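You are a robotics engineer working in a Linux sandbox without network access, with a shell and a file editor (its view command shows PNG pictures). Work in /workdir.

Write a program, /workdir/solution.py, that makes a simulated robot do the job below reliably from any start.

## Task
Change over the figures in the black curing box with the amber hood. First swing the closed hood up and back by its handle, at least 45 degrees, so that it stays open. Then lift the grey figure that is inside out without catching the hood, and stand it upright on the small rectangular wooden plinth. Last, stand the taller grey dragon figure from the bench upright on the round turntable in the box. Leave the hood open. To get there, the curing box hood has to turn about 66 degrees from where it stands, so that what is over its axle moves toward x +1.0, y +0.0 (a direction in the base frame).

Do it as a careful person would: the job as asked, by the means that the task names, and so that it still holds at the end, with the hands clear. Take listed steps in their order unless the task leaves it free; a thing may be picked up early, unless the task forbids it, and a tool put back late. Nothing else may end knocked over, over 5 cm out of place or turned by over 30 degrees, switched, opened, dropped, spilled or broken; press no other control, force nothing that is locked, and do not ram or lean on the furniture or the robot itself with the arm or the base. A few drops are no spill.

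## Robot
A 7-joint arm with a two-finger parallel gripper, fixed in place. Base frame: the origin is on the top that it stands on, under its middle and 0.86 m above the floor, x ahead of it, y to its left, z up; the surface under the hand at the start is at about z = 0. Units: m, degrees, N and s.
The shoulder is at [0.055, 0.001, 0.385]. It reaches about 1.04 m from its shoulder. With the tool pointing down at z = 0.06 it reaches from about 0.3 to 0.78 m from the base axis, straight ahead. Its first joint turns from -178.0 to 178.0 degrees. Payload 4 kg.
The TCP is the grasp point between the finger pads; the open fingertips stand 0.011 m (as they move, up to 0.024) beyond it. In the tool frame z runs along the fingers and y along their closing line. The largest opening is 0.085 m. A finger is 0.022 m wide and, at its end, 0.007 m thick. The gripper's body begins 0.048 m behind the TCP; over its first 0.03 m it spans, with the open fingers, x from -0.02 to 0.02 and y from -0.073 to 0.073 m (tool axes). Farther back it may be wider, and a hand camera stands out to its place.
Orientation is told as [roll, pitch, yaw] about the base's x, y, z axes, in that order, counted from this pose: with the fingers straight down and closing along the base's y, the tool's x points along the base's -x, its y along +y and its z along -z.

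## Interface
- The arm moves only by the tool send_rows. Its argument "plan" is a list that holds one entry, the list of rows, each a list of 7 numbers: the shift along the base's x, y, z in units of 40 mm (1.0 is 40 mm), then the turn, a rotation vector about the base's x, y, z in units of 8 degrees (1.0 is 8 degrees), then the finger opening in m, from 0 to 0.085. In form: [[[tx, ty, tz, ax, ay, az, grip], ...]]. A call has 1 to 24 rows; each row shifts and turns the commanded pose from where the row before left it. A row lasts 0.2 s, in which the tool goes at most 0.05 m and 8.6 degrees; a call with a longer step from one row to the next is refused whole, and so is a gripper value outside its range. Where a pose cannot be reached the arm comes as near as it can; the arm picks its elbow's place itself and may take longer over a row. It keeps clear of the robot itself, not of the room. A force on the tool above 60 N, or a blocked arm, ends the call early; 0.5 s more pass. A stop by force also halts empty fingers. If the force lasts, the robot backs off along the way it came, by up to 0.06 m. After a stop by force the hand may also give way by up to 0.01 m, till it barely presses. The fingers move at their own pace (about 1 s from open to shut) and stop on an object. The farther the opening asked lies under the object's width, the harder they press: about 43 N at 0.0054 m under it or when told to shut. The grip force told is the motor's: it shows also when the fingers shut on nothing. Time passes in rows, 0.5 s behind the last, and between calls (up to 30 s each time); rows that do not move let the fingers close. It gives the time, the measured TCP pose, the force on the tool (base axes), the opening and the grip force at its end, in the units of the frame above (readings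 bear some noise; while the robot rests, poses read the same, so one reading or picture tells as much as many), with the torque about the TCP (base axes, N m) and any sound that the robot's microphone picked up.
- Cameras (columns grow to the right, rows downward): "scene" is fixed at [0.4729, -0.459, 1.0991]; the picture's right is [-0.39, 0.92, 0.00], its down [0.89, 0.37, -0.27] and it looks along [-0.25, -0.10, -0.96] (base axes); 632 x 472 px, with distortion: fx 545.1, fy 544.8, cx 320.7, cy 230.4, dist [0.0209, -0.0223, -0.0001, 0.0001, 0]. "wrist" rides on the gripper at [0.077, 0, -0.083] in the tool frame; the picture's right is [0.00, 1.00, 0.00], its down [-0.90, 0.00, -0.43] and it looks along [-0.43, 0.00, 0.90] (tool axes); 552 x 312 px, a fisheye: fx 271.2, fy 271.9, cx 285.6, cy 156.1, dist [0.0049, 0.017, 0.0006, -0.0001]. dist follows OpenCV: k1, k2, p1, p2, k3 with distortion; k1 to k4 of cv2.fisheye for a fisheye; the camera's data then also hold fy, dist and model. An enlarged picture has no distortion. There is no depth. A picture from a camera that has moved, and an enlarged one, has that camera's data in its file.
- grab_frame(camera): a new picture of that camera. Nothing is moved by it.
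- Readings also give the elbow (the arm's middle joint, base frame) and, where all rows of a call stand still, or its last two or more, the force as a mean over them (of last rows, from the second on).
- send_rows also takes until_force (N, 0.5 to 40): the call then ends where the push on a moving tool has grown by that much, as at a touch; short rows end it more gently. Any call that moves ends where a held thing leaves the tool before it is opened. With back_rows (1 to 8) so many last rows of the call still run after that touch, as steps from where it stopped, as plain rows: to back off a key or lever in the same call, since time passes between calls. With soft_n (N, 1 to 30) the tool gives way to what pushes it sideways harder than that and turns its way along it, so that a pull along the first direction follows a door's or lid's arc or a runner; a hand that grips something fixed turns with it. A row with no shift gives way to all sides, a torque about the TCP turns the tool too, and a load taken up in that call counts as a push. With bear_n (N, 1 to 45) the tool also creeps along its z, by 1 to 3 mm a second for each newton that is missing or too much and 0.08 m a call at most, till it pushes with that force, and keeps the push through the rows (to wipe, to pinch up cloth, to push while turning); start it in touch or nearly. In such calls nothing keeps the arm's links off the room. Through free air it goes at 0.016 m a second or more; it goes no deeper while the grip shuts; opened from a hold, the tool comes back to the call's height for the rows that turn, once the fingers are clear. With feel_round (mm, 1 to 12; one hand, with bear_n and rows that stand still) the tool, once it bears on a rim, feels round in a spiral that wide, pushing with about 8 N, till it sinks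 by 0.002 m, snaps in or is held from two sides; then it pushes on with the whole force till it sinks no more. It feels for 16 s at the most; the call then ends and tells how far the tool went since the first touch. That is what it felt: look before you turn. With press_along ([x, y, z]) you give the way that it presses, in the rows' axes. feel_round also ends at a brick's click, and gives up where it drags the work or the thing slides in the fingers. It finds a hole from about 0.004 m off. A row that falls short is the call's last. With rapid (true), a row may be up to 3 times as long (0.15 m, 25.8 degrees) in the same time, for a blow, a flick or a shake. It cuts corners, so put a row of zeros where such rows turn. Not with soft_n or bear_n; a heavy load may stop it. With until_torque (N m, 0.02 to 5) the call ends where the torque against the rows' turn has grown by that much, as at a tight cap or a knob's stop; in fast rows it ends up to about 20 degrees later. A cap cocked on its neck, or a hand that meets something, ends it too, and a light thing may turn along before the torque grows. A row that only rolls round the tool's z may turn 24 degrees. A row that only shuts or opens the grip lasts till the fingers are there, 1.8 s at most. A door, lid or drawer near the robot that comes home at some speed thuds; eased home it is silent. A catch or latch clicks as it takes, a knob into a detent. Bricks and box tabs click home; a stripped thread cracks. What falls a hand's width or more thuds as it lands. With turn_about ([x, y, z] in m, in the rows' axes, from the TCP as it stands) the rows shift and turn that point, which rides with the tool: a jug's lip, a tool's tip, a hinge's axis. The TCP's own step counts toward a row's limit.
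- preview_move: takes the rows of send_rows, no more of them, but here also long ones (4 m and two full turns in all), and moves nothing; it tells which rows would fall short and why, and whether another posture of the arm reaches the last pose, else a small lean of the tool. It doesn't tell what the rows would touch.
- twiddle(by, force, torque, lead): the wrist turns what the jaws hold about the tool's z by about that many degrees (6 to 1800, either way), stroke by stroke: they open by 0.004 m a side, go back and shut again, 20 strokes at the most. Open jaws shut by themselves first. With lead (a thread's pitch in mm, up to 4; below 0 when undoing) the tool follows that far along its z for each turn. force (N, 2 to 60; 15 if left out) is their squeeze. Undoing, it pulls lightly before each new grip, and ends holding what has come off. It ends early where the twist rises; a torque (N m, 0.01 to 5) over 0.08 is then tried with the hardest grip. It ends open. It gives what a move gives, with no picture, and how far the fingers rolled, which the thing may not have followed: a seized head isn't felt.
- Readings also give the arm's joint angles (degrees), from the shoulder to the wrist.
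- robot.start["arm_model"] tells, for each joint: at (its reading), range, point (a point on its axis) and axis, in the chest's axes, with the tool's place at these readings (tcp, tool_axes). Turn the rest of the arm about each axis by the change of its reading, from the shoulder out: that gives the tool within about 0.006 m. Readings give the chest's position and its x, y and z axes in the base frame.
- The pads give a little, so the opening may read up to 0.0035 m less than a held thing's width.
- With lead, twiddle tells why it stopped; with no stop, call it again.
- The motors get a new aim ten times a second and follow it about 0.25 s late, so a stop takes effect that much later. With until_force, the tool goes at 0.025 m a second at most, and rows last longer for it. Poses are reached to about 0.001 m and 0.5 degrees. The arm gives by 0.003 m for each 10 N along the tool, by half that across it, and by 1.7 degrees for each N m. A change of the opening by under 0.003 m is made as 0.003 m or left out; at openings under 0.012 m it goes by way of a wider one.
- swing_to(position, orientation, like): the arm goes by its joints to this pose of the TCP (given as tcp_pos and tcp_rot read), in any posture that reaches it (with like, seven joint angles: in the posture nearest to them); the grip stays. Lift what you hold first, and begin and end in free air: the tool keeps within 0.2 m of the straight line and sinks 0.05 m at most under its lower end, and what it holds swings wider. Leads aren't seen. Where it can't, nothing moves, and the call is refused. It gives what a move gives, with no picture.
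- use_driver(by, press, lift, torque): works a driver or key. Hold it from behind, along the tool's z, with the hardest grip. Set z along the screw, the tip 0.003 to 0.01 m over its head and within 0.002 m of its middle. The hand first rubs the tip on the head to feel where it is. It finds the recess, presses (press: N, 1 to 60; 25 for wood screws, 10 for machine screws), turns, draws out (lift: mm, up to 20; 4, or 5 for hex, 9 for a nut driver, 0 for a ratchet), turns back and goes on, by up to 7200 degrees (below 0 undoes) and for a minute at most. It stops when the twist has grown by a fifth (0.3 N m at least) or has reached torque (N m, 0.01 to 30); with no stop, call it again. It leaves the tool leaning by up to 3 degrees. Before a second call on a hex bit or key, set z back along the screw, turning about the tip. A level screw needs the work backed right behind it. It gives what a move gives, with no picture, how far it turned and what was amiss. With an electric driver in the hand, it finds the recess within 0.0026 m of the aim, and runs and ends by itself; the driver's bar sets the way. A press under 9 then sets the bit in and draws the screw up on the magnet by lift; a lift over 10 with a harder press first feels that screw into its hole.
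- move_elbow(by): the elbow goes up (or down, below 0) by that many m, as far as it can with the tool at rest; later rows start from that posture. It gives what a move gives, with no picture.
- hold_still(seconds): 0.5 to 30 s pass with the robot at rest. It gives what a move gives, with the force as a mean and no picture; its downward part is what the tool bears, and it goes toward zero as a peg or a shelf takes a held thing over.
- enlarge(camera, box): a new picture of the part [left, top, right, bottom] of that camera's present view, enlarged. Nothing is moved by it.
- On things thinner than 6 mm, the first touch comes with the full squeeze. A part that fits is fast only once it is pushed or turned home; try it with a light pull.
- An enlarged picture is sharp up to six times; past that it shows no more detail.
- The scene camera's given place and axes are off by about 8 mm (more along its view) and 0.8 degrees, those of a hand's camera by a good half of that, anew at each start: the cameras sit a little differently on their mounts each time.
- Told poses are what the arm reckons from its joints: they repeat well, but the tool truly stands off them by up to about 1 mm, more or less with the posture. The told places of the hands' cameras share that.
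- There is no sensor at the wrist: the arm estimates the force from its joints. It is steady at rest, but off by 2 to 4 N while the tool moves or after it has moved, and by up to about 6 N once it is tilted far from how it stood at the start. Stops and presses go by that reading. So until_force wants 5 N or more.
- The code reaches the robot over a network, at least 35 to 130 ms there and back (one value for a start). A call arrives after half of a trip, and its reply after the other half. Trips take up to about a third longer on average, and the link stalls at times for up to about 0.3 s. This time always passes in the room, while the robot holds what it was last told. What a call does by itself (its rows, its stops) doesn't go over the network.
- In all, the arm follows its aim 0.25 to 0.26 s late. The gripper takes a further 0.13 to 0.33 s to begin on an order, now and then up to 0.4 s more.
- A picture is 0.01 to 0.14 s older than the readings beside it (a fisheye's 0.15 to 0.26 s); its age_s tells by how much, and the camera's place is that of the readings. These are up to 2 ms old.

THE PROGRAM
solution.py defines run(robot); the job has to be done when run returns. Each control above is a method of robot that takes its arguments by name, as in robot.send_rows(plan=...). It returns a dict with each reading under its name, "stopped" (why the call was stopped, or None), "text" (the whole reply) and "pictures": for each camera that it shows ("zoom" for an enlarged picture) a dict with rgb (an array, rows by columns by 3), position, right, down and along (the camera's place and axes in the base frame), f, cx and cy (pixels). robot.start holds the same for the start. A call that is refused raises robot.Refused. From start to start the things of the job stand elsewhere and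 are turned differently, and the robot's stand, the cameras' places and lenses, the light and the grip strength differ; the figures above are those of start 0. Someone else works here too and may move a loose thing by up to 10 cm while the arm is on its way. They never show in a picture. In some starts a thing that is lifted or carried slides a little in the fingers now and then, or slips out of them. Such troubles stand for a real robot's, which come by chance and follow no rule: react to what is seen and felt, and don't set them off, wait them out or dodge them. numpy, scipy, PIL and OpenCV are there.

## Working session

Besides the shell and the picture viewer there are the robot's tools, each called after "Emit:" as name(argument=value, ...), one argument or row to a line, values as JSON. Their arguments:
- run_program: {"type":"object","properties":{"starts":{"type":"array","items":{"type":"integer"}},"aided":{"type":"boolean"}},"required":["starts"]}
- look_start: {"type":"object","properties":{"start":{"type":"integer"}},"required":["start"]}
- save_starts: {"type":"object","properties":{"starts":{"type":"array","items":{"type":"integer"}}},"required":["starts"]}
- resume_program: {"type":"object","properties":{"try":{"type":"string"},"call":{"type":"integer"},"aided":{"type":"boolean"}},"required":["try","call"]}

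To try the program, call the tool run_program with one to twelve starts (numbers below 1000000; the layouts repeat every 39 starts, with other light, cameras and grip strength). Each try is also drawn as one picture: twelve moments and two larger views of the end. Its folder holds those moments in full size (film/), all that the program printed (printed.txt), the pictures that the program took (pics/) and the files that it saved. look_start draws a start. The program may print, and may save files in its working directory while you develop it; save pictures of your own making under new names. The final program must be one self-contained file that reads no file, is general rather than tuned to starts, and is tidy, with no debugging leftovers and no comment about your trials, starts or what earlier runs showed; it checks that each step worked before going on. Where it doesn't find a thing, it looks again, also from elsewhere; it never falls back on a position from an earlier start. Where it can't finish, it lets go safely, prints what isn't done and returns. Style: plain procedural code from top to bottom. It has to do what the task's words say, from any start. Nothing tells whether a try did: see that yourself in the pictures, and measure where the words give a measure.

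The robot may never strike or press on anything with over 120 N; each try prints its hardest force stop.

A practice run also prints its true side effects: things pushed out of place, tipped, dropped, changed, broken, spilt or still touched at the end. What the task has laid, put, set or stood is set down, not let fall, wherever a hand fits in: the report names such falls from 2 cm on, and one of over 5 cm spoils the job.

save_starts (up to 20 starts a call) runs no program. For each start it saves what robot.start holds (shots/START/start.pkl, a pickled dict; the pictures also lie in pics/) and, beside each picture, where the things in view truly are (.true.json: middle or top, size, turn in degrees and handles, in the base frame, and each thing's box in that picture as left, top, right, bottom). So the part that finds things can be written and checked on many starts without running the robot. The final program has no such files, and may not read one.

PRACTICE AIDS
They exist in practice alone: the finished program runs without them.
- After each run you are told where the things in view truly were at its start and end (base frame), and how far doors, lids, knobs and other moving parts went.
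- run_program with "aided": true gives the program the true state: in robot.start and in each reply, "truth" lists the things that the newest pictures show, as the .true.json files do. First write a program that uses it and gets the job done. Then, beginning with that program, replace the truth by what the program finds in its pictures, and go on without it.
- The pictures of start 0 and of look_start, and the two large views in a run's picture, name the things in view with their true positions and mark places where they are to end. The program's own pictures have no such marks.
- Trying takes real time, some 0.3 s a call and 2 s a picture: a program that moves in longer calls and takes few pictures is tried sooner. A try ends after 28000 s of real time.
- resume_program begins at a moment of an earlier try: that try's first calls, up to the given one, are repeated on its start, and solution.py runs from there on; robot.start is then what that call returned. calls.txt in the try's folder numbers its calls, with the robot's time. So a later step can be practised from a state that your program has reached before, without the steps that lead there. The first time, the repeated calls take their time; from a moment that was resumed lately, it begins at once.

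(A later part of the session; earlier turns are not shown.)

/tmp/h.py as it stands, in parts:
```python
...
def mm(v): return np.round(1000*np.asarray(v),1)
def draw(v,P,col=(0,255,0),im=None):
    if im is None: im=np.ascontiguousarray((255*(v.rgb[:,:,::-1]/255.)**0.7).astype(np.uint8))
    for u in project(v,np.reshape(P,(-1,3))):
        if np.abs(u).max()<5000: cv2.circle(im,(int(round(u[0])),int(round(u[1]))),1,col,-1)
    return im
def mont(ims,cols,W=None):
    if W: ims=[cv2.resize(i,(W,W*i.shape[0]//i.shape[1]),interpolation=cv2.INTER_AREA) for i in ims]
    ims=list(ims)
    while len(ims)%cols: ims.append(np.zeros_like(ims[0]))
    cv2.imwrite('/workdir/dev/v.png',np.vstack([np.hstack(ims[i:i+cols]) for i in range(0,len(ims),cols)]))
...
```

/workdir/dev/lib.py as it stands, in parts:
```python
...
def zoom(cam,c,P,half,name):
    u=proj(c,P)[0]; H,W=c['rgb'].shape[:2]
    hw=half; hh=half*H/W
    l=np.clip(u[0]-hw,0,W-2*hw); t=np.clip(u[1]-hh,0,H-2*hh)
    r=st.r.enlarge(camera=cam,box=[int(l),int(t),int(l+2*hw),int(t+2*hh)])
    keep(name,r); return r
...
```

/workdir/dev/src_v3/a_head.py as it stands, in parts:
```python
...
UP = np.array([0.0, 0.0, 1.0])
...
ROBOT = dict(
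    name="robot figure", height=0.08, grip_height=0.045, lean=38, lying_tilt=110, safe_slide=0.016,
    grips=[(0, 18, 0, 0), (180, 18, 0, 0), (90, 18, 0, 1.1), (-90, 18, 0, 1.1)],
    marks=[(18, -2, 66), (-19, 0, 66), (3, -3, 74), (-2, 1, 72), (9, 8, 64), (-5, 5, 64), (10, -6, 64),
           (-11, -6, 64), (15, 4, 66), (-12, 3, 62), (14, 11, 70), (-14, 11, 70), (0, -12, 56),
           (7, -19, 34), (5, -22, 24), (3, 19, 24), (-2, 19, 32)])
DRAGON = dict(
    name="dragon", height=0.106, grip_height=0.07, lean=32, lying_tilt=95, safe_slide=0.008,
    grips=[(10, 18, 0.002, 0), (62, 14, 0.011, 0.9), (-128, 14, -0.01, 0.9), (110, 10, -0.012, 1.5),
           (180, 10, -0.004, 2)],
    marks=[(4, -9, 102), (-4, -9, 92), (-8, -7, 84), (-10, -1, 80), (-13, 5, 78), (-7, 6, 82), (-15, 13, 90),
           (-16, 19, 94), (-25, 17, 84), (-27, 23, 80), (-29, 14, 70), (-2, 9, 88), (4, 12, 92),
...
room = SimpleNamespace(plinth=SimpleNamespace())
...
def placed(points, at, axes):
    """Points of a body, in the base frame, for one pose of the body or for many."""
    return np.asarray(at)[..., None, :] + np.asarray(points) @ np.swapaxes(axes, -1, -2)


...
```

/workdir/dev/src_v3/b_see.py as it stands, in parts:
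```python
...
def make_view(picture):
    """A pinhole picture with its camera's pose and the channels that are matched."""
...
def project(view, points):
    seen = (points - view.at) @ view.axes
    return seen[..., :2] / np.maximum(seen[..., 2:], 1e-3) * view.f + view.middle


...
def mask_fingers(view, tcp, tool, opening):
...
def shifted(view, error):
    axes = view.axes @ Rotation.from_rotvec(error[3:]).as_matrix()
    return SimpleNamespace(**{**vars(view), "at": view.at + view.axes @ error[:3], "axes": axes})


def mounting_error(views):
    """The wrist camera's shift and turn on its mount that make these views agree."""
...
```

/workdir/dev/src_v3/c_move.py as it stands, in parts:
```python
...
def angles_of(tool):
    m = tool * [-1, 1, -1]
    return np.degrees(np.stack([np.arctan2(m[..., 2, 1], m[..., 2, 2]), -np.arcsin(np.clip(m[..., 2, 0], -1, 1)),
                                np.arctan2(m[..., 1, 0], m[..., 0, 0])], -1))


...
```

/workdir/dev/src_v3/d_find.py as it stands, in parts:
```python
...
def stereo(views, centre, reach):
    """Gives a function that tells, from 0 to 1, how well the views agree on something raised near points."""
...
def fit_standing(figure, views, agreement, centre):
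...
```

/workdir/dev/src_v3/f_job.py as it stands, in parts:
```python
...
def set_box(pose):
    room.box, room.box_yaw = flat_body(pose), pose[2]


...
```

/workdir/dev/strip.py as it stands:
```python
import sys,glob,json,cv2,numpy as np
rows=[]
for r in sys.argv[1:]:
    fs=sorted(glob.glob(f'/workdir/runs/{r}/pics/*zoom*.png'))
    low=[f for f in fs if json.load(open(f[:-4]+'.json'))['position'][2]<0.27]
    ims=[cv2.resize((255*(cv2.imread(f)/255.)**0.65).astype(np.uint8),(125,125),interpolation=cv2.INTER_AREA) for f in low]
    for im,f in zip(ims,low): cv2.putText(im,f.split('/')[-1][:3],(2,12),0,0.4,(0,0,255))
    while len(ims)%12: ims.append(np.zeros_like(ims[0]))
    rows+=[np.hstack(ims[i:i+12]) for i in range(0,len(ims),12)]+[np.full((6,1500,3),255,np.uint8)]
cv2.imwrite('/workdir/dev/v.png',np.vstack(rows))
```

View /workdir/dev/v.png

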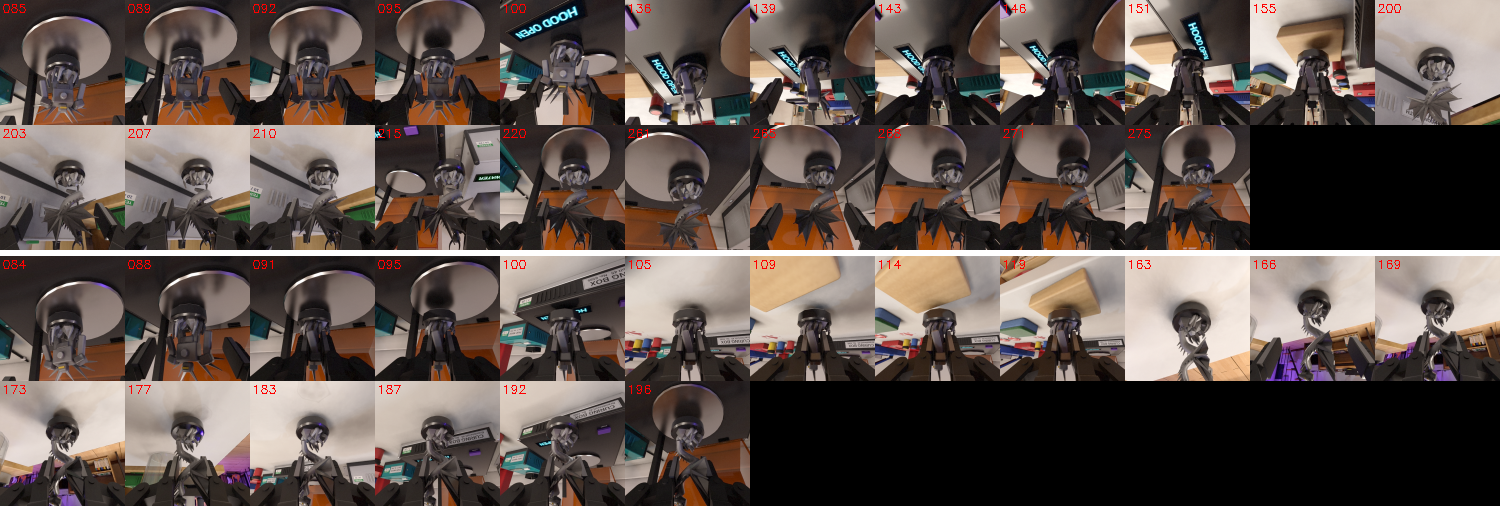

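Emit:
run_program(
  starts=[2084,2085,2086,2087,2088,2089,2090,2091],
)

```text
start 2084: the program ran to its end; ended at 250 s after 174 calls; force stops 0; side effects: none; picture: runs/051_start2084/film.png
truly, at the start (base frame, m): curing box hood middle [0.464, -0.69, 0.125], turned to -0.0 degrees (shut 0.0, open 85.0); statue plinth middle [0.22, -0.692, 0.013], turned -27.0 degrees; raw dragon casting middle [0.056, -0.621, 0.053], turned 36.0 degrees; water jug middle [0.145, -0.38, 0.073], turned -90.0 degrees
truly, at the end (base frame, m): curing box hood middle [0.605, -0.69, 0.157], turned to 72.3 degrees (shut 0.0, open 85.0); raw robot casting middle [0.216, -0.69, 0.061], turned -48.0 degrees; statue plinth middle [0.22, -0.692, 0.013], turned -27.0 degrees; raw dragon casting middle [0.465, -0.691, 0.101], turned 37.0 degrees; curing box turntable top top [0.465, -0.69, 0.048], turned -116.0 degrees; water jug middle [0.145, -0.38, 0.073], turned -90.0 degrees; curing box start button middle [0.32, -0.62, 0.043], slid to -0.0 (shut 0.0, open 0.002); ultrasonic bath start button middle [0.392, -0.415, 0.103], slid to -0.0 (shut 0.0, open 0.002); ultrasonic bath time knob middle [0.39, -0.36, 0.109], turned to 0.0 degrees (shut 0.0, open 60.0); bright paint pot middle [0.198, -0.82, 0.023], turned 0.0 degrees; cleaning tank middle [0.52, -0.42, 0.118], turned 0.0 degrees; curing box turntable middle [0.465, -0.69, 0.045], turned to 25.8 degrees (shut 0.0, open 360.0)
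truly, parts that move: curing box hood turns from 0 (shut) to 85 (open) degrees: -0 at the start, -0 to 74.5 on the way, 72.3 at the end; ultrasonic bath start button slides from 0 (shut) to 2 (open) mm: -0 at the start, -0 to -0 on the way, -0 at the end; ultrasonic bath time knob turns from 0 (shut) to 60 (open) degrees: 0 at the start, 0 to 0 on the way, 0 at the end; curing box start button slides from 0 (shut) to 2 (open) mm: -0 at the start, -0 to -0 on the way, -0 at the end; pickup winder wire spool turns from 0 (shut) to 360 (open) degrees: 0 at the start, 0 to 0 on the way, 0 at the end; paint mixer shake button slides from 0 (shut) to 2 (open) mm: -0 at the start, -0 to -0 on the way, -0 at the end; badge press lever turns from 0 (shut) to 35 (open) degrees: -0 at the start, -0 to -0 on the way, -0 at the end; paint mixer spinning cup turns from 0 (shut) to 360 (open) degrees: 0 at the start, 0 to 0 on the way, 0 at the end

start 2085: the program ran to its end; ended at 249 s after 185 calls; force stops 0; side effects: none; picture: runs/051_start2085/film.png
truly, at the start (base frame, m): curing box hood middle [0.464, -0.64, 0.125], turned to -0.0 degrees (shut 0.0, open 85.0); statue plinth middle [0.016, -0.691, 0.013], turned 21.0 degrees; raw dragon casting middle [0.177, -0.784, 0.053], turned 170.0 degrees; water jug middle [0.145, -0.33, 0.073], turned -90.0 degrees; ultrasonic bath start button middle [0.392, -0.365, 0.103], slid to -0.0 (shut 0.0, open 0.002); ultrasonic bath time knob middle [0.39, -0.31, 0.109], turned to 0.0 degrees (shut 0.0, open 60.0); curing box start button middle [0.32, -0.57, 0.043], slid to -0.0 (shut 0.0, open 0.002)
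truly, at the end (base frame, m): curing box hood middle [0.604, -0.64, 0.158], turned to 71.5 degrees (shut 0.0, open 85.0); raw robot casting middle [0.011, -0.687, 0.061], turned -104.0 degrees; statue plinth middle [0.016, -0.691, 0.013], turned 21.0 degrees; raw dragon casting middle [0.466, -0.639, 0.101], turned -160.0 degrees; curing box turntable top top [0.465, -0.64, 0.048], turned -89.0 degrees; water jug middle [0.145, -0.33, 0.073], turned -90.0 degrees; curing box start button middle [0.32, -0.57, 0.043], slid to -0.0 (shut 0.0, open 0.002); ultrasonic bath start button middle [0.392, -0.365, 0.103], slid to -0.0 (shut 0.0, open 0.002); ultrasonic bath time knob middle [0.39, -0.31, 0.109], turned to 0.0 degrees (shut 0.0, open 60.0); cleaning tank middle [0.52, -0.37, 0.118], turned 0.0 degrees; curing box turntable middle [0.465, -0.64, 0.045], turned to -1.4 degrees (shut 0.0, open 360.0)
truly, parts that move: curing box hood turns from 0 (shut) to 85 (open) degrees: -0 at the start, -0 to 73.4 on the way, 71.5 at the end; ultrasonic bath start button slides from 0 (shut) to 2 (open) mm: -0 at the start, -0 to -0 on the way, -0 at the end; ultrasonic bath time knob turns from 0 (shut) to 60 (open) degrees: 0 at the start, 0 to 0 on the way, 0 at the end; curing box start button slides from 0 (shut) to 2 (open) mm: -0 at the start, -0 to -0 on the way, -0 at the end; paint mixer shake button slides from 0 (shut) to 2 (open) mm: -0 at the start, -0 to -0 on the way, -0 at the end; badge press lever turns from 0 (shut) to 35 (open) degrees: -0 at the start, -0 to -0 on the way, -0 at the end; paint mixer spinning cup turns from 0 (shut) to 360 (open) degrees: 0 at the start, 0 to 0 on the way, 0 at the end; badge press ram slides from 0 (shut) to 87 (open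) mm: -0 at the start, -0 to -0 on the way, -0 at the end

start 2086: the program ran to its end; ended at 283 s after 197 calls; force stops 0; side effects: none; picture: runs/051_start2086/film.png
truly, at the start (base frame, m): curing box hood middle [0.464, -0.64, 0.125], turned to -0.0 degrees (shut 0.0, open 85.0); statue plinth middle [0.124, -0.55, 0.013], turned 141.0 degrees; raw dragon casting middle [0.007, -0.704, 0.053], turned 66.0 degrees; resin casting manual middle [0.533, -0.014, 0.455], turned -90.0 degrees; turntable manual middle [0.54, 0.004, 0.455], turned -90.0 degrees; drum tuning manual middle [0.537, 0.022, 0.455], turned -90.0 degrees; patch wiring manual middle [0.542, 0.04, 0.455], turned -90.0 degrees; room acoustics manual middle [0.532, 0.058, 0.455], turned -90.0 degrees; mic placement manual middle [0.532, 0.076, 0.455], turned -90.0 degrees; tape deck manual middle [0.537, 0.112, 0.455], turned -90.0 degrees; soldering station heat knob middle [0.433, 0.105, 0.245], turned to -0.0 degrees (shut 0.0, open 270.0); ultrasonic bath time knob middle [0.39, -0.31, 0.109], turned to 0.0 degrees (shut 0.0, open 60.0); pickup winder zero button middle [0.325, -0.078, 0.063], slid to -0.0 (shut 0.0, open 0.002); ultrasonic bath start button middle [0.392, -0.365, 0.103], slid to -0.0 (shut 0.0, open 0.002); cleaning tank middle [0.52, -0.37, 0.118], turned 0.0 degrees; pickup winder face plate middle [0.337, 0.01, 0.066], turned to 0.0 degrees (shut 0.0, open 360.0)
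truly, at the end (base frame, m): curing box hood middle [0.606, -0.64, 0.157], turned to 72.6 degrees (shut 0.0, open 85.0); raw robot casting middle [0.126, -0.55, 0.061], turned -3.0 degrees; statue plinth middle [0.124, -0.55, 0.013], turned 141.0 degrees; raw dragon casting middle [0.467, -0.64, 0.101], turned -136.0 degrees; curing box turntable top top [0.465, -0.64, 0.048], turned -90.0 degrees; water jug middle [0.145, -0.33, 0.073], turned -90.0 degrees; curing box start button middle [0.32, -0.57, 0.043], slid to -0.0 (shut 0.0, open 0.002); ultrasonic bath start button middle [0.392, -0.365, 0.103], slid to -0.0 (shut 0.0, open 0.002); ultrasonic bath time knob middle [0.39, -0.31, 0.109], turned to 0.0 degrees (shut 0.0, open 60.0); cleaning tank middle [0.52, -0.37, 0.118], turned 0.0 degrees; curing box turntable middle [0.465, -0.64, 0.045], turned to 0.0 degrees (shut 0.0, open 360.0)
truly, parts that move: curing box hood turns from 0 (shut) to 85 (open) degrees: -0 at the start, -0 to 74.2 on the way, 72.6 at the end; soldering station heat knob turns from 0 (shut) to 270 (open) degrees: -0 at the start, -0 to -0 on the way, -0 at the end; ultrasonic bath time knob turns from 0 (shut) to 60 (open) degrees: 0 at the start, 0 to 0 on the way, 0 at the end; pickup winder zero button slides from 0 (shut) to 2 (open) mm: -0 at the start, -0 to -0 on the way, -0 at the end; ultrasonic bath start button slides from 0 (shut) to 2 (open) mm: -0 at the start, -0 to -0 on the way, -0 at the end; pickup winder face plate turns from 0 (shut) to 360 (open) degrees: 0 at the start, 0 to 0 on the way, 0 at the end; curing box start button slides from 0 (shut) to 2 (open) mm: -0 at the start, -0 to -0 on the way, -0 at the end; paint mixer shake button slides from 0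 (shut) to 2 (open) mm: -0 at the start, -0 to -0 on the way, -0 at the end

start 2087: the program ran to its end; ended at 301 s after 223 calls; force stops 0; side effects: none; picture: runs/051_start2087/film.png
truly, at the start (base frame, m): curing box hood middle [0.464, -0.64, 0.125], turned to -0.0 degrees (shut 0.0, open 85.0); statue plinth middle [0.051, -0.643, 0.013], turned -34.0 degrees; raw dragon casting middle [0.19, -0.568, 0.053], turned 24.0 degrees; ultrasonic bath start button middle [0.392, -0.365, 0.103], slid to -0.0 (shut 0.0, open 0.002); ultrasonic bath time knob middle [0.39, -0.31, 0.109], turned to 0.0 degrees (shut 0.0, open 60.0); water jug middle [0.145, -0.33, 0.073], turned -90.0 degrees; bright paint pot middle [0.652, -0.406, 0.583], turned -91.0 degrees; bright paint pot middle [0.652, -0.363, 0.583], turned -78.0 degrees; bright paint pot middle [0.652, -0.449, 0.583], turned -104.0 degrees; bright paint pot middle [0.652, -0.32, 0.583], turned -115.0 degrees; bright paint pot middle [0.652, -0.492, 0.583], turned -67.0 degrees; cleaning tank middle [0.52, -0.37, 0.118], turned 0.0 degrees
truly, at the end (base frame, m): curing box hood middle [0.606, -0.64, 0.157], turned to 72.5 degrees (shut 0.0, open 85.0); raw robot casting middle [0.052, -0.641, 0.061], turned -49.0 degrees; statue plinth middle [0.051, -0.643, 0.013], turned -34.0 degrees; raw dragon casting middle [0.465, -0.64, 0.101], turned -11.0 degrees; curing box turntable top top [0.465, -0.64, 0.048], turned -88.0 degrees; water jug middle [0.145, -0.33, 0.073], turned -90.0 degrees; curing box start button middle [0.32, -0.57, 0.043], slid to -0.0 (shut 0.0, open 0.002); ultrasonic bath start button middle [0.392, -0.365, 0.103], slid to -0.0 (shut 0.0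, open 0.002); ultrasonic bath time knob middle [0.39, -0.31, 0.109], turned to 0.0 degrees (shut 0.0, open 60.0); cleaning tank middle [0.52, -0.37, 0.118], turned 0.0 degrees; curing box turntable middle [0.465, -0.64, 0.045], turned to -1.8 degrees (shut 0.0, open 360.0)
truly, parts that move: curing box hood turns from 0 (shut) to 85 (open) degrees: -0 at the start, -0 to 74.2 on the way, 72.5 at the end; ultrasonic bath start button slides from 0 (shut) to 2 (open) mm: -0 at the start, -0 to -0 on the way, -0 at the end; ultrasonic bath time knob turns from 0 (shut) to 60 (open) degrees: 0 at the start, 0 to 0 on the way, 0 at the end; curing box start button slides from 0 (shut) to 2 (open) mm: -0 at the start, -0 to -0 on the way, -0 at the end; pickup winder wire spool turns from 0 (shut) to 360 (open) degrees: 0 at the start, 0 to 0 on the way, 0 at the end; paint mixer shake button slides from 0 (shut) to 2 (open) mm: -0 at the start, -0 to -0 on the way, -0 at the end; paint mixer spinning cup turns from 0 (shut) to 360 (open) degrees: 0 at the start, 0 to 0 on the way, 0 at the end; badge press lever turns from 0 (shut) to 35 (open) degrees: -0 at the start, -0 to -0 on the way, -0 at the end

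start 2088: the program ran to its end; ended at 236 s after 177 calls; force stops 0; side effects: none; picture: runs/051_start2088/film.png
truly, at the start (base frame, m): curing box hood middle [0.464, -0.69, 0.125], turned to -0.0 degrees (shut 0.0, open 85.0); statue plinth middle [0.206, -0.631, 0.013], turned 145.0 degrees; raw dragon casting middle [0.042, -0.678, 0.053], turned -23.0 degrees; water jug middle [0.145, -0.38, 0.073], turned -90.0 degrees; ultrasonic bath time knob middle [0.39, -0.36, 0.109], turned to 0.0 degrees (shut 0.0, open 60.0); ultrasonic bath start button middle [0.392, -0.415, 0.103], slid to -0.0 (shut 0.0, open 0.002)
truly, at the end (base frame, m): curing box hood middle [0.607, -0.69, 0.157], turned to 72.9 degrees (shut 0.0, open 85.0); raw robot casting middle [0.207, -0.632, 0.061], turned -24.0 degrees; statue plinth middle [0.206, -0.631, 0.013], turned 145.0 degrees; raw dragon casting middle [0.464, -0.688, 0.101], turned -26.0 degrees; curing box turntable top top [0.465, -0.69, 0.048], turned -93.0 degrees; water jug middle [0.145, -0.38, 0.073], turned -90.0 degrees; curing box start button middle [0.32, -0.62, 0.043], slid to -0.0 (shut 0.0, open 0.002); ultrasonic bath start button middle [0.392, -0.415, 0.103], slid to -0.0 (shut 0.0, open 0.002); ultrasonic bath time knob middle [0.39, -0.36, 0.109], turned to 0.0 degrees (shut 0.0, open 60.0); cleaning tank middle [0.52, -0.42, 0.118], turned 0.0 degrees; curing box turntable middle [0.465, -0.69, 0.045], turned to 3.1 degrees (shut 0.0, open 360.0)
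truly, parts that move: curing box hood turns from 0 (shut) to 85 (open) degrees: -0 at the start, -0 to 74.2 on the way, 72.9 at the end; ultrasonic bath time knob turns from 0 (shut) to 60 (open) degrees: 0 at the start, 0 to 0 on the way, 0 at the end; ultrasonic bath start button slides from 0 (shut) to 2 (open) mm: -0 at the start, -0 to -0 on the way, -0 at the end; curing box start button slides from 0 (shut) to 2 (open) mm: -0 at the start, -0 to -0 on the way, -0 at the end; paint mixer shake button slides from 0 (shut) to 2 (open) mm: -0 at the start, -0 to -0 on the way, -0 at the end; badge press lever turns from 0 (shut) to 35 (open) degrees: -0 at the start, -0 to -0 on the way, -0 at the end; paint mixer spinning cup turns from 0 (shut) to 360 (open) degrees: 0 at the start, 0 to 0 on the way, 0 at the end; badge press ram slides from 0 (shut) to 87 (open) mm: -0 at the start, -0 to -0 on the way, -0 at the end

start 2089: the program ran to its end; ended at 239 s after 177 calls; force stops 0; side effects: none; picture: runs/051_start2089/film.png
truly, at the start (base frame, m): curing box hood middle [0.464, -0.69, 0.125], turned to -0.0 degrees (shut 0.0, open 85.0); statue plinth middle [0.183, -0.692, 0.013], turned 126.0 degrees; raw dragon casting middle [0.129, -0.564, 0.053], turned 1.0 degrees; water jug middle [0.145, -0.38, 0.073], turned -90.0 degrees; ultrasonic bath time knob middle [0.39, -0.36, 0.109], turned to 0.0 degrees (shut 0.0, open 60.0)
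truly, at the end (base frame, m): curing box hood middle [0.608, -0.69, 0.156], turned to 73.7 degrees (shut 0.0, open 85.0); raw robot casting middle [0.182, -0.692, 0.061], turned -11.0 degrees; statue plinth middle [0.183, -0.692, 0.013], turned 126.0 degrees; raw dragon casting middle [0.465, -0.691, 0.101], turned -12.0 degrees; curing box turntable top top [0.465, -0.69, 0.048], turned -98.0 degrees; water jug middle [0.145, -0.38, 0.073], turned -90.0 degrees; curing box start button middle [0.32, -0.62, 0.043], slid to -0.0 (shut 0.0, open 0.002); ultrasonic bath start button middle [0.392, -0.415, 0.103], slid to -0.0 (shut 0.0, open 0.002); ultrasonic bath time knob middle [0.39, -0.36, 0.109], turned to 0.0 degrees (shut 0.0, open 60.0); bright paint pot middle [0.241, -0.82, 0.023], turned 0.0 degrees; cleaning tank middle [0.52, -0.42, 0.118], turned 0.0 degrees; curing box turntable middle [0.465, -0.69, 0.045], turned to 7.9 degrees (shut 0.0, open 360.0); sponge middle [0.021, -0.82, 0.016]
truly, parts that move: curing box hood turns from 0 (shut) to 85 (open) degrees: -0 at the start, -0 to 75.3 on the way, 73.7 at the end; ultrasonic bath time knob turns from 0 (shut) to 60 (open) degrees: 0 at the start, 0 to 0 on the way, 0 at the end; ultrasonic bath start button slides from 0 (shut) to 2 (open) mm: -0 at the start, -0 to -0 on the way, -0 at the end; curing box start button slides from 0 (shut) to 2 (open) mm: -0 at the start, -0 to -0 on the way, -0 at the end; paint mixer shake button slides from 0 (shut) to 2 (open) mm: -0 at the start, -0 to -0 on the way, -0 at the end; badge press lever turns from 0 (shut) to 35 (open) degrees: -0 at the start, -0 to -0 on the way, -0 at the end; paint mixer spinning cup turns from 0 (shut) to 360 (open) degrees: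 0 at the start, 0 to 0 on the way, 0 at the end; badge press ram slides from 0 (shut) to 87 (open) mm: -0 at the start, -0 to -0 on the way, -0 at the end

start 2090: the program ran to its end; ended at 244 s after 177 calls; force stops 0; side effects: none; picture: runs/051_start2090/film.png
truly, at the start (base frame, m): curing box hood middle [0.464, -0.64, 0.125], turned to -0.0 degrees (shut 0.0, open 85.0); statue plinth middle [0.189, -0.533, 0.013], turned 142.0 degrees; raw dragon casting middle [0.031, -0.644, 0.053], turned -122.0 degrees; water jug middle [0.145, -0.33, 0.073], turned -90.0 degrees
truly, at the end (base frame, m): curing box hood middle [0.606, -0.64, 0.157], turned to 72.5 degrees (shut 0.0, open 85.0); raw robot casting middle [0.189, -0.533, 0.061], turned 106.0 degrees; statue plinth middle [0.189, -0.533, 0.013], turned 142.0 degrees; raw dragon casting middle [0.465, -0.639, 0.101], turned -120.0 degrees; curing box turntable top top [0.465, -0.64, 0.048], turned -91.0 degrees; water jug middle [0.145, -0.33, 0.073], turned -90.0 degrees; curing box start button middle [0.32, -0.57, 0.043], slid to -0.0 (shut 0.0, open 0.002); ultrasonic bath start button middle [0.392, -0.365, 0.103], slid to -0.0 (shut 0.0, open 0.002); ultrasonic bath time knob middle [0.39, -0.31, 0.109], turned to 0.0 degrees (shut 0.0, open 60.0); cleaning tank middle [0.52, -0.37, 0.118], turned 0.0 degrees; curing box turntable middle [0.465, -0.64, 0.045], turned to 0.8 degrees (shut 0.0, open 360.0)
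truly, parts that move: curing box hood turns from 0 (shut) to 85 (open) degrees: -0 at the start, -0 to 73.9 on the way, 72.5 at the end; ultrasonic bath start button slides from 0 (shut) to 2 (open) mm: -0 at the start, -0 to -0 on the way, -0 at the end; ultrasonic bath time knob turns from 0 (shut) to 60 (open) degrees: 0 at the start, 0 to 0 on the way, 0 at the end; curing box start button slides from 0 (shut) to 2 (open) mm: -0 at the start, -0 to -0 on the way, -0 at the end; pickup winder wire spool turns from 0 (shut) to 360 (open) degrees: 0 at the start, 0 to 0 on the way, 0 at the end; paint mixer shake button slides from 0 (shut) to 2 (open) mm: -0 at the start, -0 to -0 on the way, -0 at the end; badge press lever turns from 0 (shut) to 35 (open) degrees: -0 at the start, -0 to -0 on the way, -0 at the end; paint mixer spinning cup turns from 0 (shut) to 360 (open) degrees: 0 at the start, 0 to 0 on the way, 0 at the end

start 2091: the program ran to its end; ended at 252 s after 178 calls; force stops 0; side effects: none; picture: runs/051_start2091/film.png
truly, at the start (base frame, m): curing box hood middle [0.464, -0.64, 0.125], turned to -0.0 degrees (shut 0.0, open 85.0); statue plinth middle [0.0, -0.611, 0.013], turned 148.0 degrees; raw dragon casting middle [0.199, -0.544, 0.053], turned -129.0 degrees; resin casting manual middle [0.533, -0.014, 0.455], turned -90.0 degrees; turntable manual middle [0.54, 0.004, 0.455], turned -90.0 degrees; drum tuning manual middle [0.537, 0.022, 0.455], turned -90.0 degrees; patch wiring manual middle [0.542, 0.04, 0.455], turned -90.0 degrees; room acoustics manual middle [0.532, 0.058, 0.455], turned -90.0 degrees; mic placement manual middle [0.532, 0.076, 0.455], turned -90.0 degrees; tape deck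 manual middle [0.537, 0.112, 0.455], turned -90.0 degrees; soldering station heat knob middle [0.433, 0.105, 0.245], turned to -0.0 degrees (shut 0.0, open 270.0); ultrasonic bath time knob middle [0.39, -0.31, 0.109], turned to 0.0 degrees (shut 0.0, open 60.0); pickup winder zero button middle [0.325, -0.078, 0.063], slid to -0.0 (shut 0.0, open 0.002); ultrasonic bath start button middle [0.392, -0.365, 0.103], slid to -0.0 (shut 0.0, open 0.002); cleaning tank middle [0.52, -0.37, 0.118], turned 0.0 degrees; pickup winder face plate middle [0.337, 0.01, 0.066], turned to 0.0 degrees (shut 0.0, open 360.0)
truly, at the end (base frame, m): curing box hood middle [0.603, -0.64, 0.158], turned to 71.1 degrees (shut 0.0, open 85.0); raw robot casting middle [0.001, -0.612, 0.061], turned -33.0 degrees; statue plinth middle [0.0, -0.611, 0.013], turned 148.0 degrees; raw dragon casting middle [0.464, -0.637, 0.101], turned -131.0 degrees; curing box turntable top top [0.465, -0.64, 0.048], turned -68.0 degrees; water jug middle [0.145, -0.33, 0.073], turned -90.0 degrees; curing box start button middle [0.32, -0.57, 0.043], slid to -0.0 (shut 0.0, open 0.002); ultrasonic bath start button middle [0.392, -0.365, 0.103], slid to -0.0 (shut 0.0, open 0.002); ultrasonic bath time knob middle [0.39, -0.31, 0.109], turned to 0.0 degrees (shut 0.0, open 60.0); cleaning tank middle [0.52, -0.37, 0.118], turned 0.0 degrees; curing box turntable middle [0.465, -0.64, 0.045], turned to -22.1 degrees (shut 0.0, open 360.0)
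truly, parts that move: curing box hood turns from 0 (shut) to 85 (open) degrees: -0 at the start, -0 to 73.2 on the way, 71.1 at the end; soldering station heat knob turns from 0 (shut) to 270 (open) degrees: -0 at the start, -0 to -0 on the way, -0 at the end; ultrasonic bath time knob turns from 0 (shut) to 60 (open) degrees: 0 at the start, 0 to 0 on the way, 0 at the end; pickup winder zero button slides from 0 (shut) to 2 (open) mm: -0 at the start, -0 to -0 on the way, -0 at the end; ultrasonic bath start button slides from 0 (shut) to 2 (open) mm: -0 at the start, -0 to -0 on the way, -0 at the end; pickup winder face plate turns from 0 (shut) to 360 (open) degrees: 0 at the start, 0 to 0 on the way, 0 at the end; curing box start button slides from 0 (shut) to 2 (open) mm: -0 at the start, -0 to -0 on the way, -0 at the end; paint mixer shake button slides from 0 (shut) to 2 (open) mm: -0 at the start, -0 to -0 on the way, -0 at the end
```

```bash
cd /workdir; wc -c runs/05[01]_*/printed.txt | tail -3; for d in runs/05[01]_*; do cmp -s $d/solution.py solution.py || echo differs $d; done; python3 dev/strip.py 051_start2087 051_start2086 050_start2077 050_start2080; cp solution.py dev/solution_v3b_clean.py
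```

```text
0 runs/051_start2090/printed.txt
0 runs/051_start2091/printed.txt
0 total
```

View /workdir/dev/v.png

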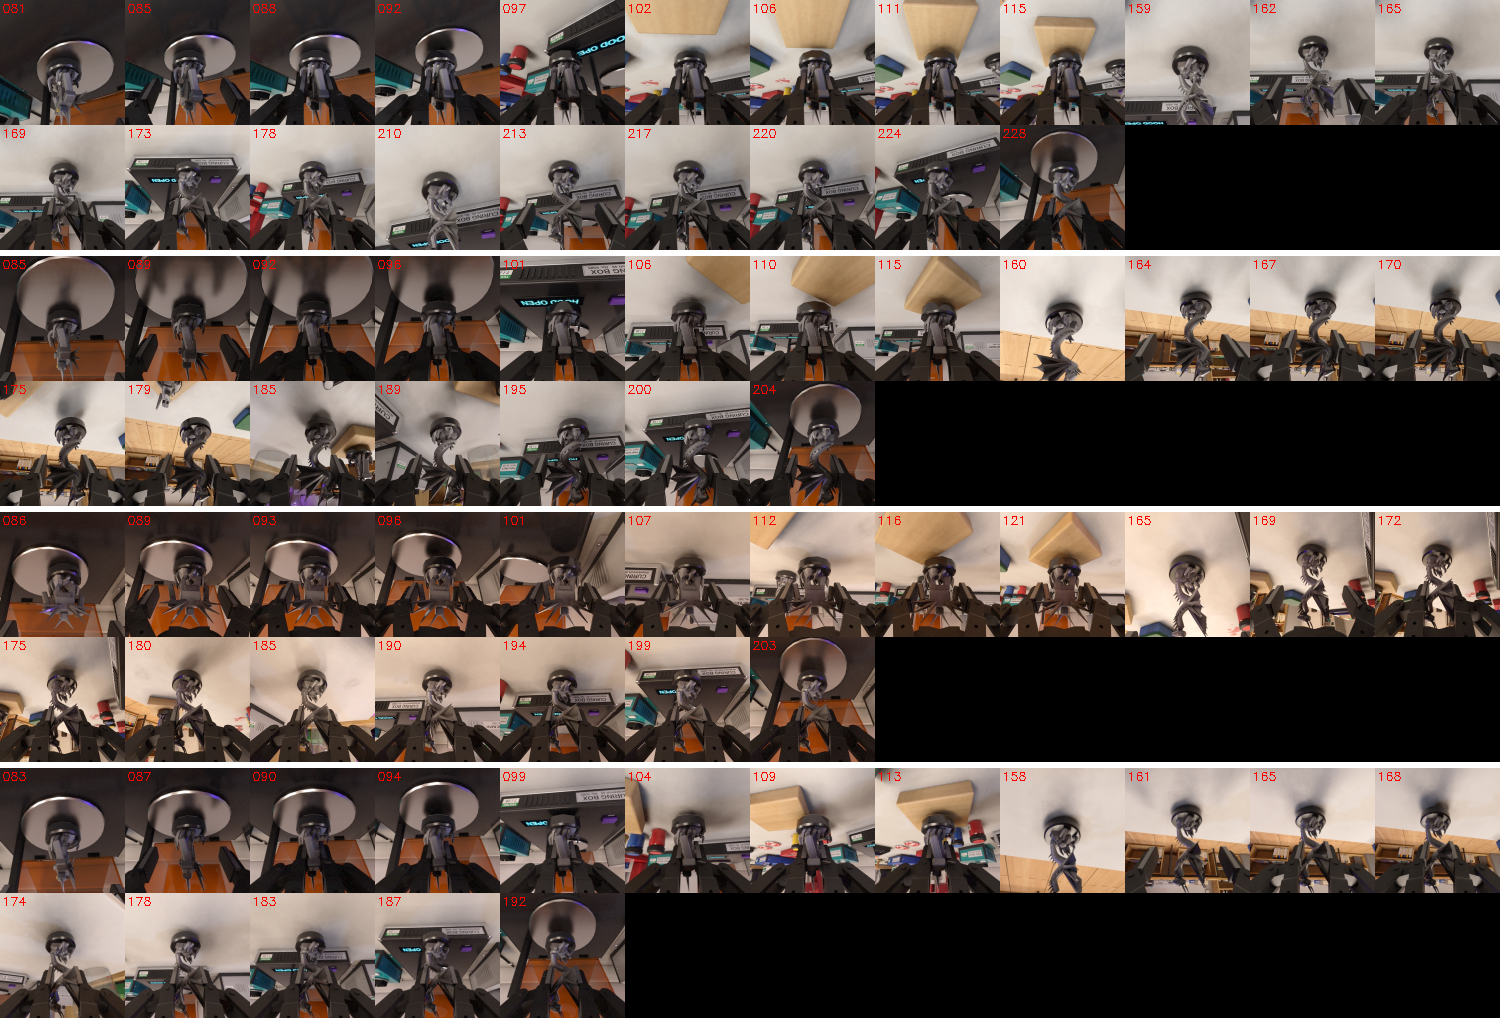

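View /workdir/runs/051_start2087/film.png

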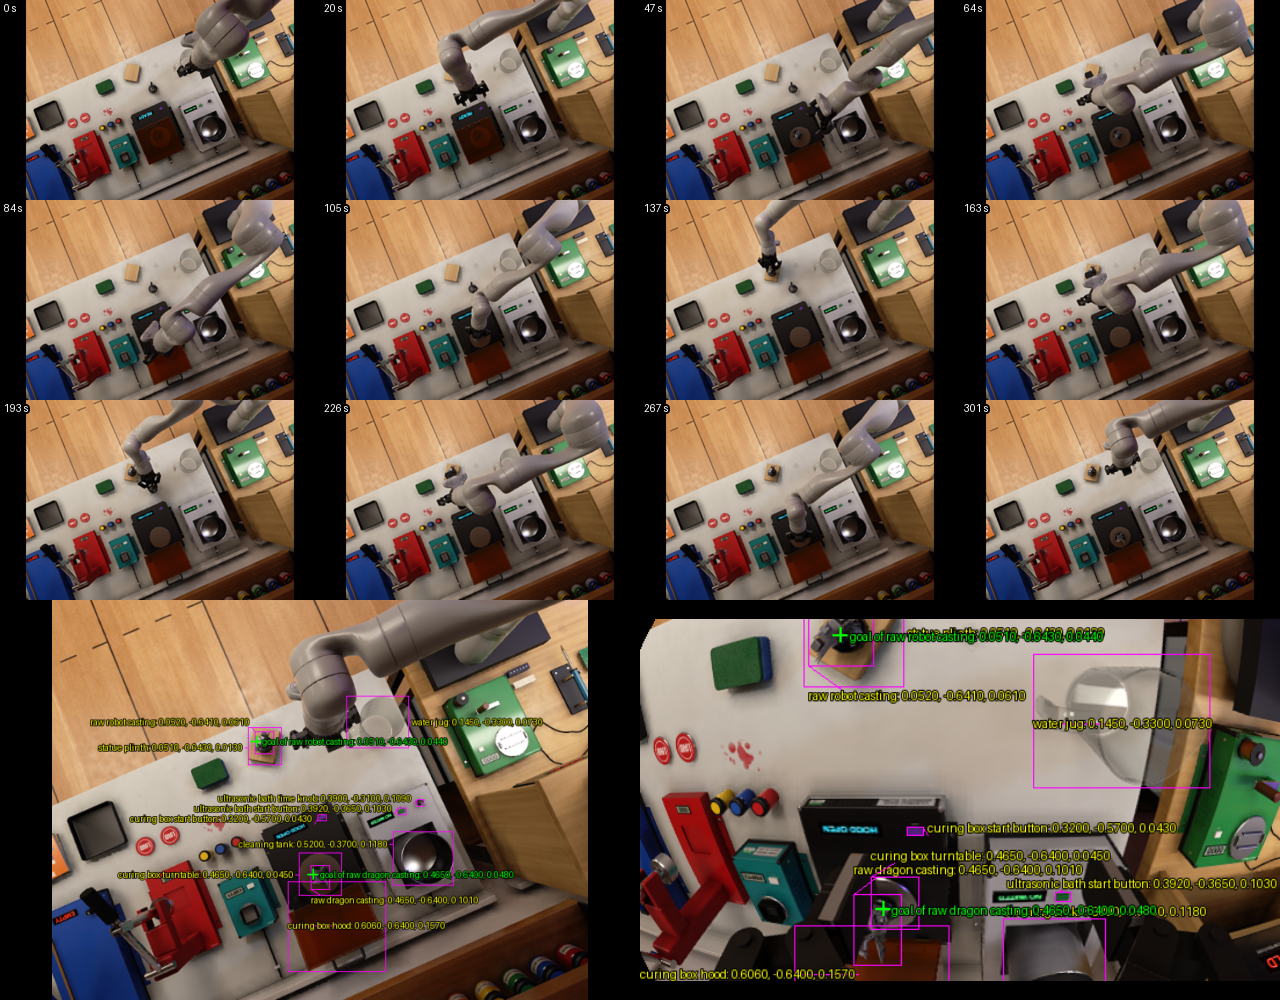

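```bash
cd /workdir; cat dev/h.py | head -60; ls runs/050_start2083/pics | head -50 | tr '\n' ' '; cat runs/050_start2083/pics/084_zoom*.json | head -40; ls shots | tr '\n' ' '
```

```text
import sys,pickle,glob,time,numpy as np,cv2
src=''.join(open(f).read() for f in sorted(glob.glob('/workdir/src/[a-z]_*.py')))
exec(compile(src,'src','exec'),globals())
log=lambda *a:None
STARTS=[0,1,3,5,9,12,14,15,26,33,35,36]
R0=np.diag([-1.,1,-1])
def ld(path):
    r=pickle.load(open(f'/workdir/runs/{path}.pkl','rb')); v=make_view(r['pictures']['zoom']); v.T={t['name']:t for t in r.get('truth',[])}
    if 'p' in r: mask_fingers(v,r['p'],r['R'],r['width']); v.p=r['p']; v.R=r['R']
    return v
_c={}
def dataset(s):
    V={n:ld(f'011_start{s}/{n}') for n in 'v0 v1 v2 v3 h b r p d'.split()}
    try: e=pickle.load(open(f'/tmp/cal{s}.pkl','rb'))
    except Exception: e=mounting_error([V[n] for n in('v0','v1','v2','v3')]); pickle.dump(e,open(f'/tmp/cal{s}.pkl','wb'))
    T={}
    for n in ['d','p','r','b','h','v3','v2','v1','v0']: T.update(V[n].T)
    return {n:shifted(v,e) for n,v in V.items()},T,e
def mm(v): return np.round(1000*np.asarray(v),1)
def draw(v,P,col=(0,255,0),im=None):
    if im is None: im=np.ascontiguousarray((255*(v.rgb[:,:,::-1]/255.)**0.7).astype(np.uint8))
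    for u in project(v,np.reshape(P,(-1,3))):
        if np.abs(u).max()<5000: cv2.circle(im,(int(round(u[0])),int(round(u[1]))),1,col,-1)
    return im
def mont(ims,cols,W=None):
    if W: ims=[cv2.resize(i,(W,W*i.shape[0]//i.shape[1]),interpolation=cv2.INTER_AREA) for i in ims]
    ims=list(ims)
    while len(ims)%cols: ims.append(np.zeros_like(ims[0]))
    cv2.imwrite('/workdir/dev/v.png',np.vstack([np.hstack(ims[i:i+cols]) for i in range(0,len(ims),cols)]))
STARTS2=[0,5,9,15,33,35]
def dataset2(s):
    V={n:ld(f'014_start{s}/{n}') for n in 's0 s1 s2 s3 s4 s5 d0 d1 d2 r0 r1 r2 h o'.split()}
    try: e=pickle.load(open(f'/tmp/cal2_{s}.pkl','rb'))
    except Exception: e=mounting_error([V[f's{i}'] for i in range(6)]); pickle.dump(e,open(f'/tmp/cal2_{s}.pkl','wb'))
    T={}
    for n in list(V)[::-1]: T.update(V[n].T)
    return {n:shifted(v,e) for n,v in V.items()},T,e
def ldz(run,n):
    r=pickle.load(open(f'/workdir/runs/{run}/z{n:03d}.pkl','rb')); v=shifted(make_view(r['pictures']['zoom']),r['err']); v.T={t['name']:t for t in r.get('truth',[])}
    mask_fingers(v,r['p'],r['R'],r['width']); v.p=r['p']; v.R=r['R']; v.width=r['width']
    return v
def pic(v,gamma=0.7,mask=False):
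    im=np.ascontiguousarray((255*(v.rgb[:,:,::-1]/255.)**gamma).astype(np.uint8))
    if mask: im[v.hidden]=im[v.hidden]//2+np.array([60,0,0],np.uint8)
    return im
000_scene.json 000_scene.png 000_wrist.json 000_wrist.png 001_zoom.json 001_zoom.png 004_zoom.json 004_zoom.png 008_zoom.json 008_zoom.png 011_zoom.json 011_zoom.png 015_zoom.json 015_zoom.png 019_zoom.json 019_zoom.png 022_zoom.json 022_zoom.png 026_zoom.json 026_zoom.png 042_zoom.json 042_zoom.png 045_zoom.json 045_zoom.png 049_zoom.json 049_zoom.png 052_zoom.json 052_zoom.png 056_zoom.json 056_zoom.png 060_zoom.json 060_zoom.png 063_zoom.json 063_zoom.png 067_zoom.json 067_zoom.png 071_zoom.json 071_zoom.png 074_zoom.json 074_zoom.png 078_zoom.json 078_zoom.png 084_zoom.json 084_zoom.png 088_zoom.json 088_zoom.png 091_zoom.json 091_zoom.png 095_zoom.json 095_zoom.png {"position": [0.3118, -0.6607, 0.1685], "right": [0.289, 0.9574, 0.0004], "down": [0.4241, -0.1285, 0.8965], "along": [0.8583, -0.2588, -0.4431], "f": 575.4, "cx": 286.1, "cy": 404.1, "age_s": 0.197}0 1 10 11 12 13 14 15 16 17 18 19 2 20 200 201 202 203 204 205 206 207 208 209 21 210 211 212 213 214 215 216 217 218 219 22 220 221 222 223 224 225 226 227 228 229 23 230 231 232 233 234 235 236 237 238 239 24 25 26 27 28 29 3 30 31 32 33 34 35 36 37 38 39 4 5 6 7 8 9 
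```

```bash
cd /workdir; cat > dev/t50.py <<'E'
exec(open('/workdir/dev/h.py').read())
import json
from PIL import Image
def load(f):
    j=json.load(open(f[:-4]+'.json')); j['rgb']=np.array(Image.open(f).convert('RGB')); return j
for run_ in sys.argv[1:]:
    d=f'/workdir/runs/{run_}/pics/'
    fs=sorted(glob.glob(d+'*zoom.png'))
    P=[load(f) for f in fs]
    w=make_view(load(d+'000_wrist.png'))
    # lens nominal
    lens_at=np.array([0.077,0,-0.083]); 
    def mk(p):
        v=make_view(p)
        a=np.radians(25.5); L=np.column_stack([[0,1,0],[-np.cos(a),0,-np.sin(a)],[-np.sin(a),0,np.cos(a)]])
        tool=v.axes@L.T; v.tool=tool; v.tcp=v.at-tool@lens_at; mask_fingers(v,v.tcp,tool,0.085); return v
    V=[mk(p) for p in P[1:]]
    e=mounting_error(V[:6]); V=[shifted(v,e) for v in V]
    low=[i for i,v in enumerate(V) if v.at[2]<0.27][0]
    y0=-0.69 if abs(V[low].tcp[1]+0.69)<abs(V[low].tcp[1]+0.64) else -0.64
    set_box(np.array([0.465,float(open(d+'../y0').read()) if glob.glob(d+'../y0') else y0,0.0]))
    room.plinth.at=np.array([0,0,0.]); room.plinth.axes=np.eye(3)
    fig=SimpleNamespace(**ROBOT,at=room.box.at,axes=np.eye(3)); dr=SimpleNamespace(**DRAGON,at=np.zeros(3),axes=np.eye(3)); room.figures=[fig,dr]
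    views=V[low-3:low]; ag=stereo(views,room.box.at,0.125)
    st,rating=fit_standing(fig,views,ag,room.box.at)
    yaw=np.degrees(np.arctan2(st.axes[1,0],st.axes[0,0]))
    t=V[low+1].tool
    print(run_,fs[low+1][-12:],'box',room.box.at,'fit',mm(st.at),round(yaw),round(rating,2),'hand',np.round(angles_of(t)), 'closing line yaw',round(np.degrees(np.arctan2(t[1,1],t[0,1]))))
    M=placed(np.array(ROBOT['marks'])/1000,st.at,st.axes)
    ims=[]
    for v in views+V[low:low+3]:
        im=draw(v,M); c=project(v,st.at+0.04*UP).astype(int); r=int(0.06*v.f/np.linalg.norm(st.at-v.at))
        im=cv2.copyMakeBorder(im,400,400,400,400,0)[c[1]+400-r:c[1]+400+r,c[0]+400-r:c[0]+400+r]; ims.append(cv2.resize(im,(260,260)))
    globals().setdefault('ALL',[]).extend(ims)
mont(ALL,6)
E
echo -0.69 > /tmp/y; python3 dev/t50.py 050_start2083 050_start2082 051_start2084 051_start2091
```

```text
050_start2083 084_zoom.png box [ 0.465 -0.69   0.   ] fit [ 463.3 -708.4   48. ] -84 1.04 hand [  0. -38. -17.] closing line yaw 73
050_start2082 085_zoom.png box [ 0.465 -0.64   0.   ] fit [ 475.7 -650.1   48. ] -115 1.03 hand [  0. -38. -25.] closing line yaw 65
051_start2084 083_zoom.png box [ 0.465 -0.69   0.   ] fit [ 439.3 -692.3   48. ] 2 1.15 hand [  0. -38. -10.] closing line yaw 80
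051_start2091 085_zoom.png box [ 0.465 -0.64   0.   ] fit [ 448.9 -637.1   48. ] -56 1.14 hand [ -0. -31. -33.] closing line yaw 57
```

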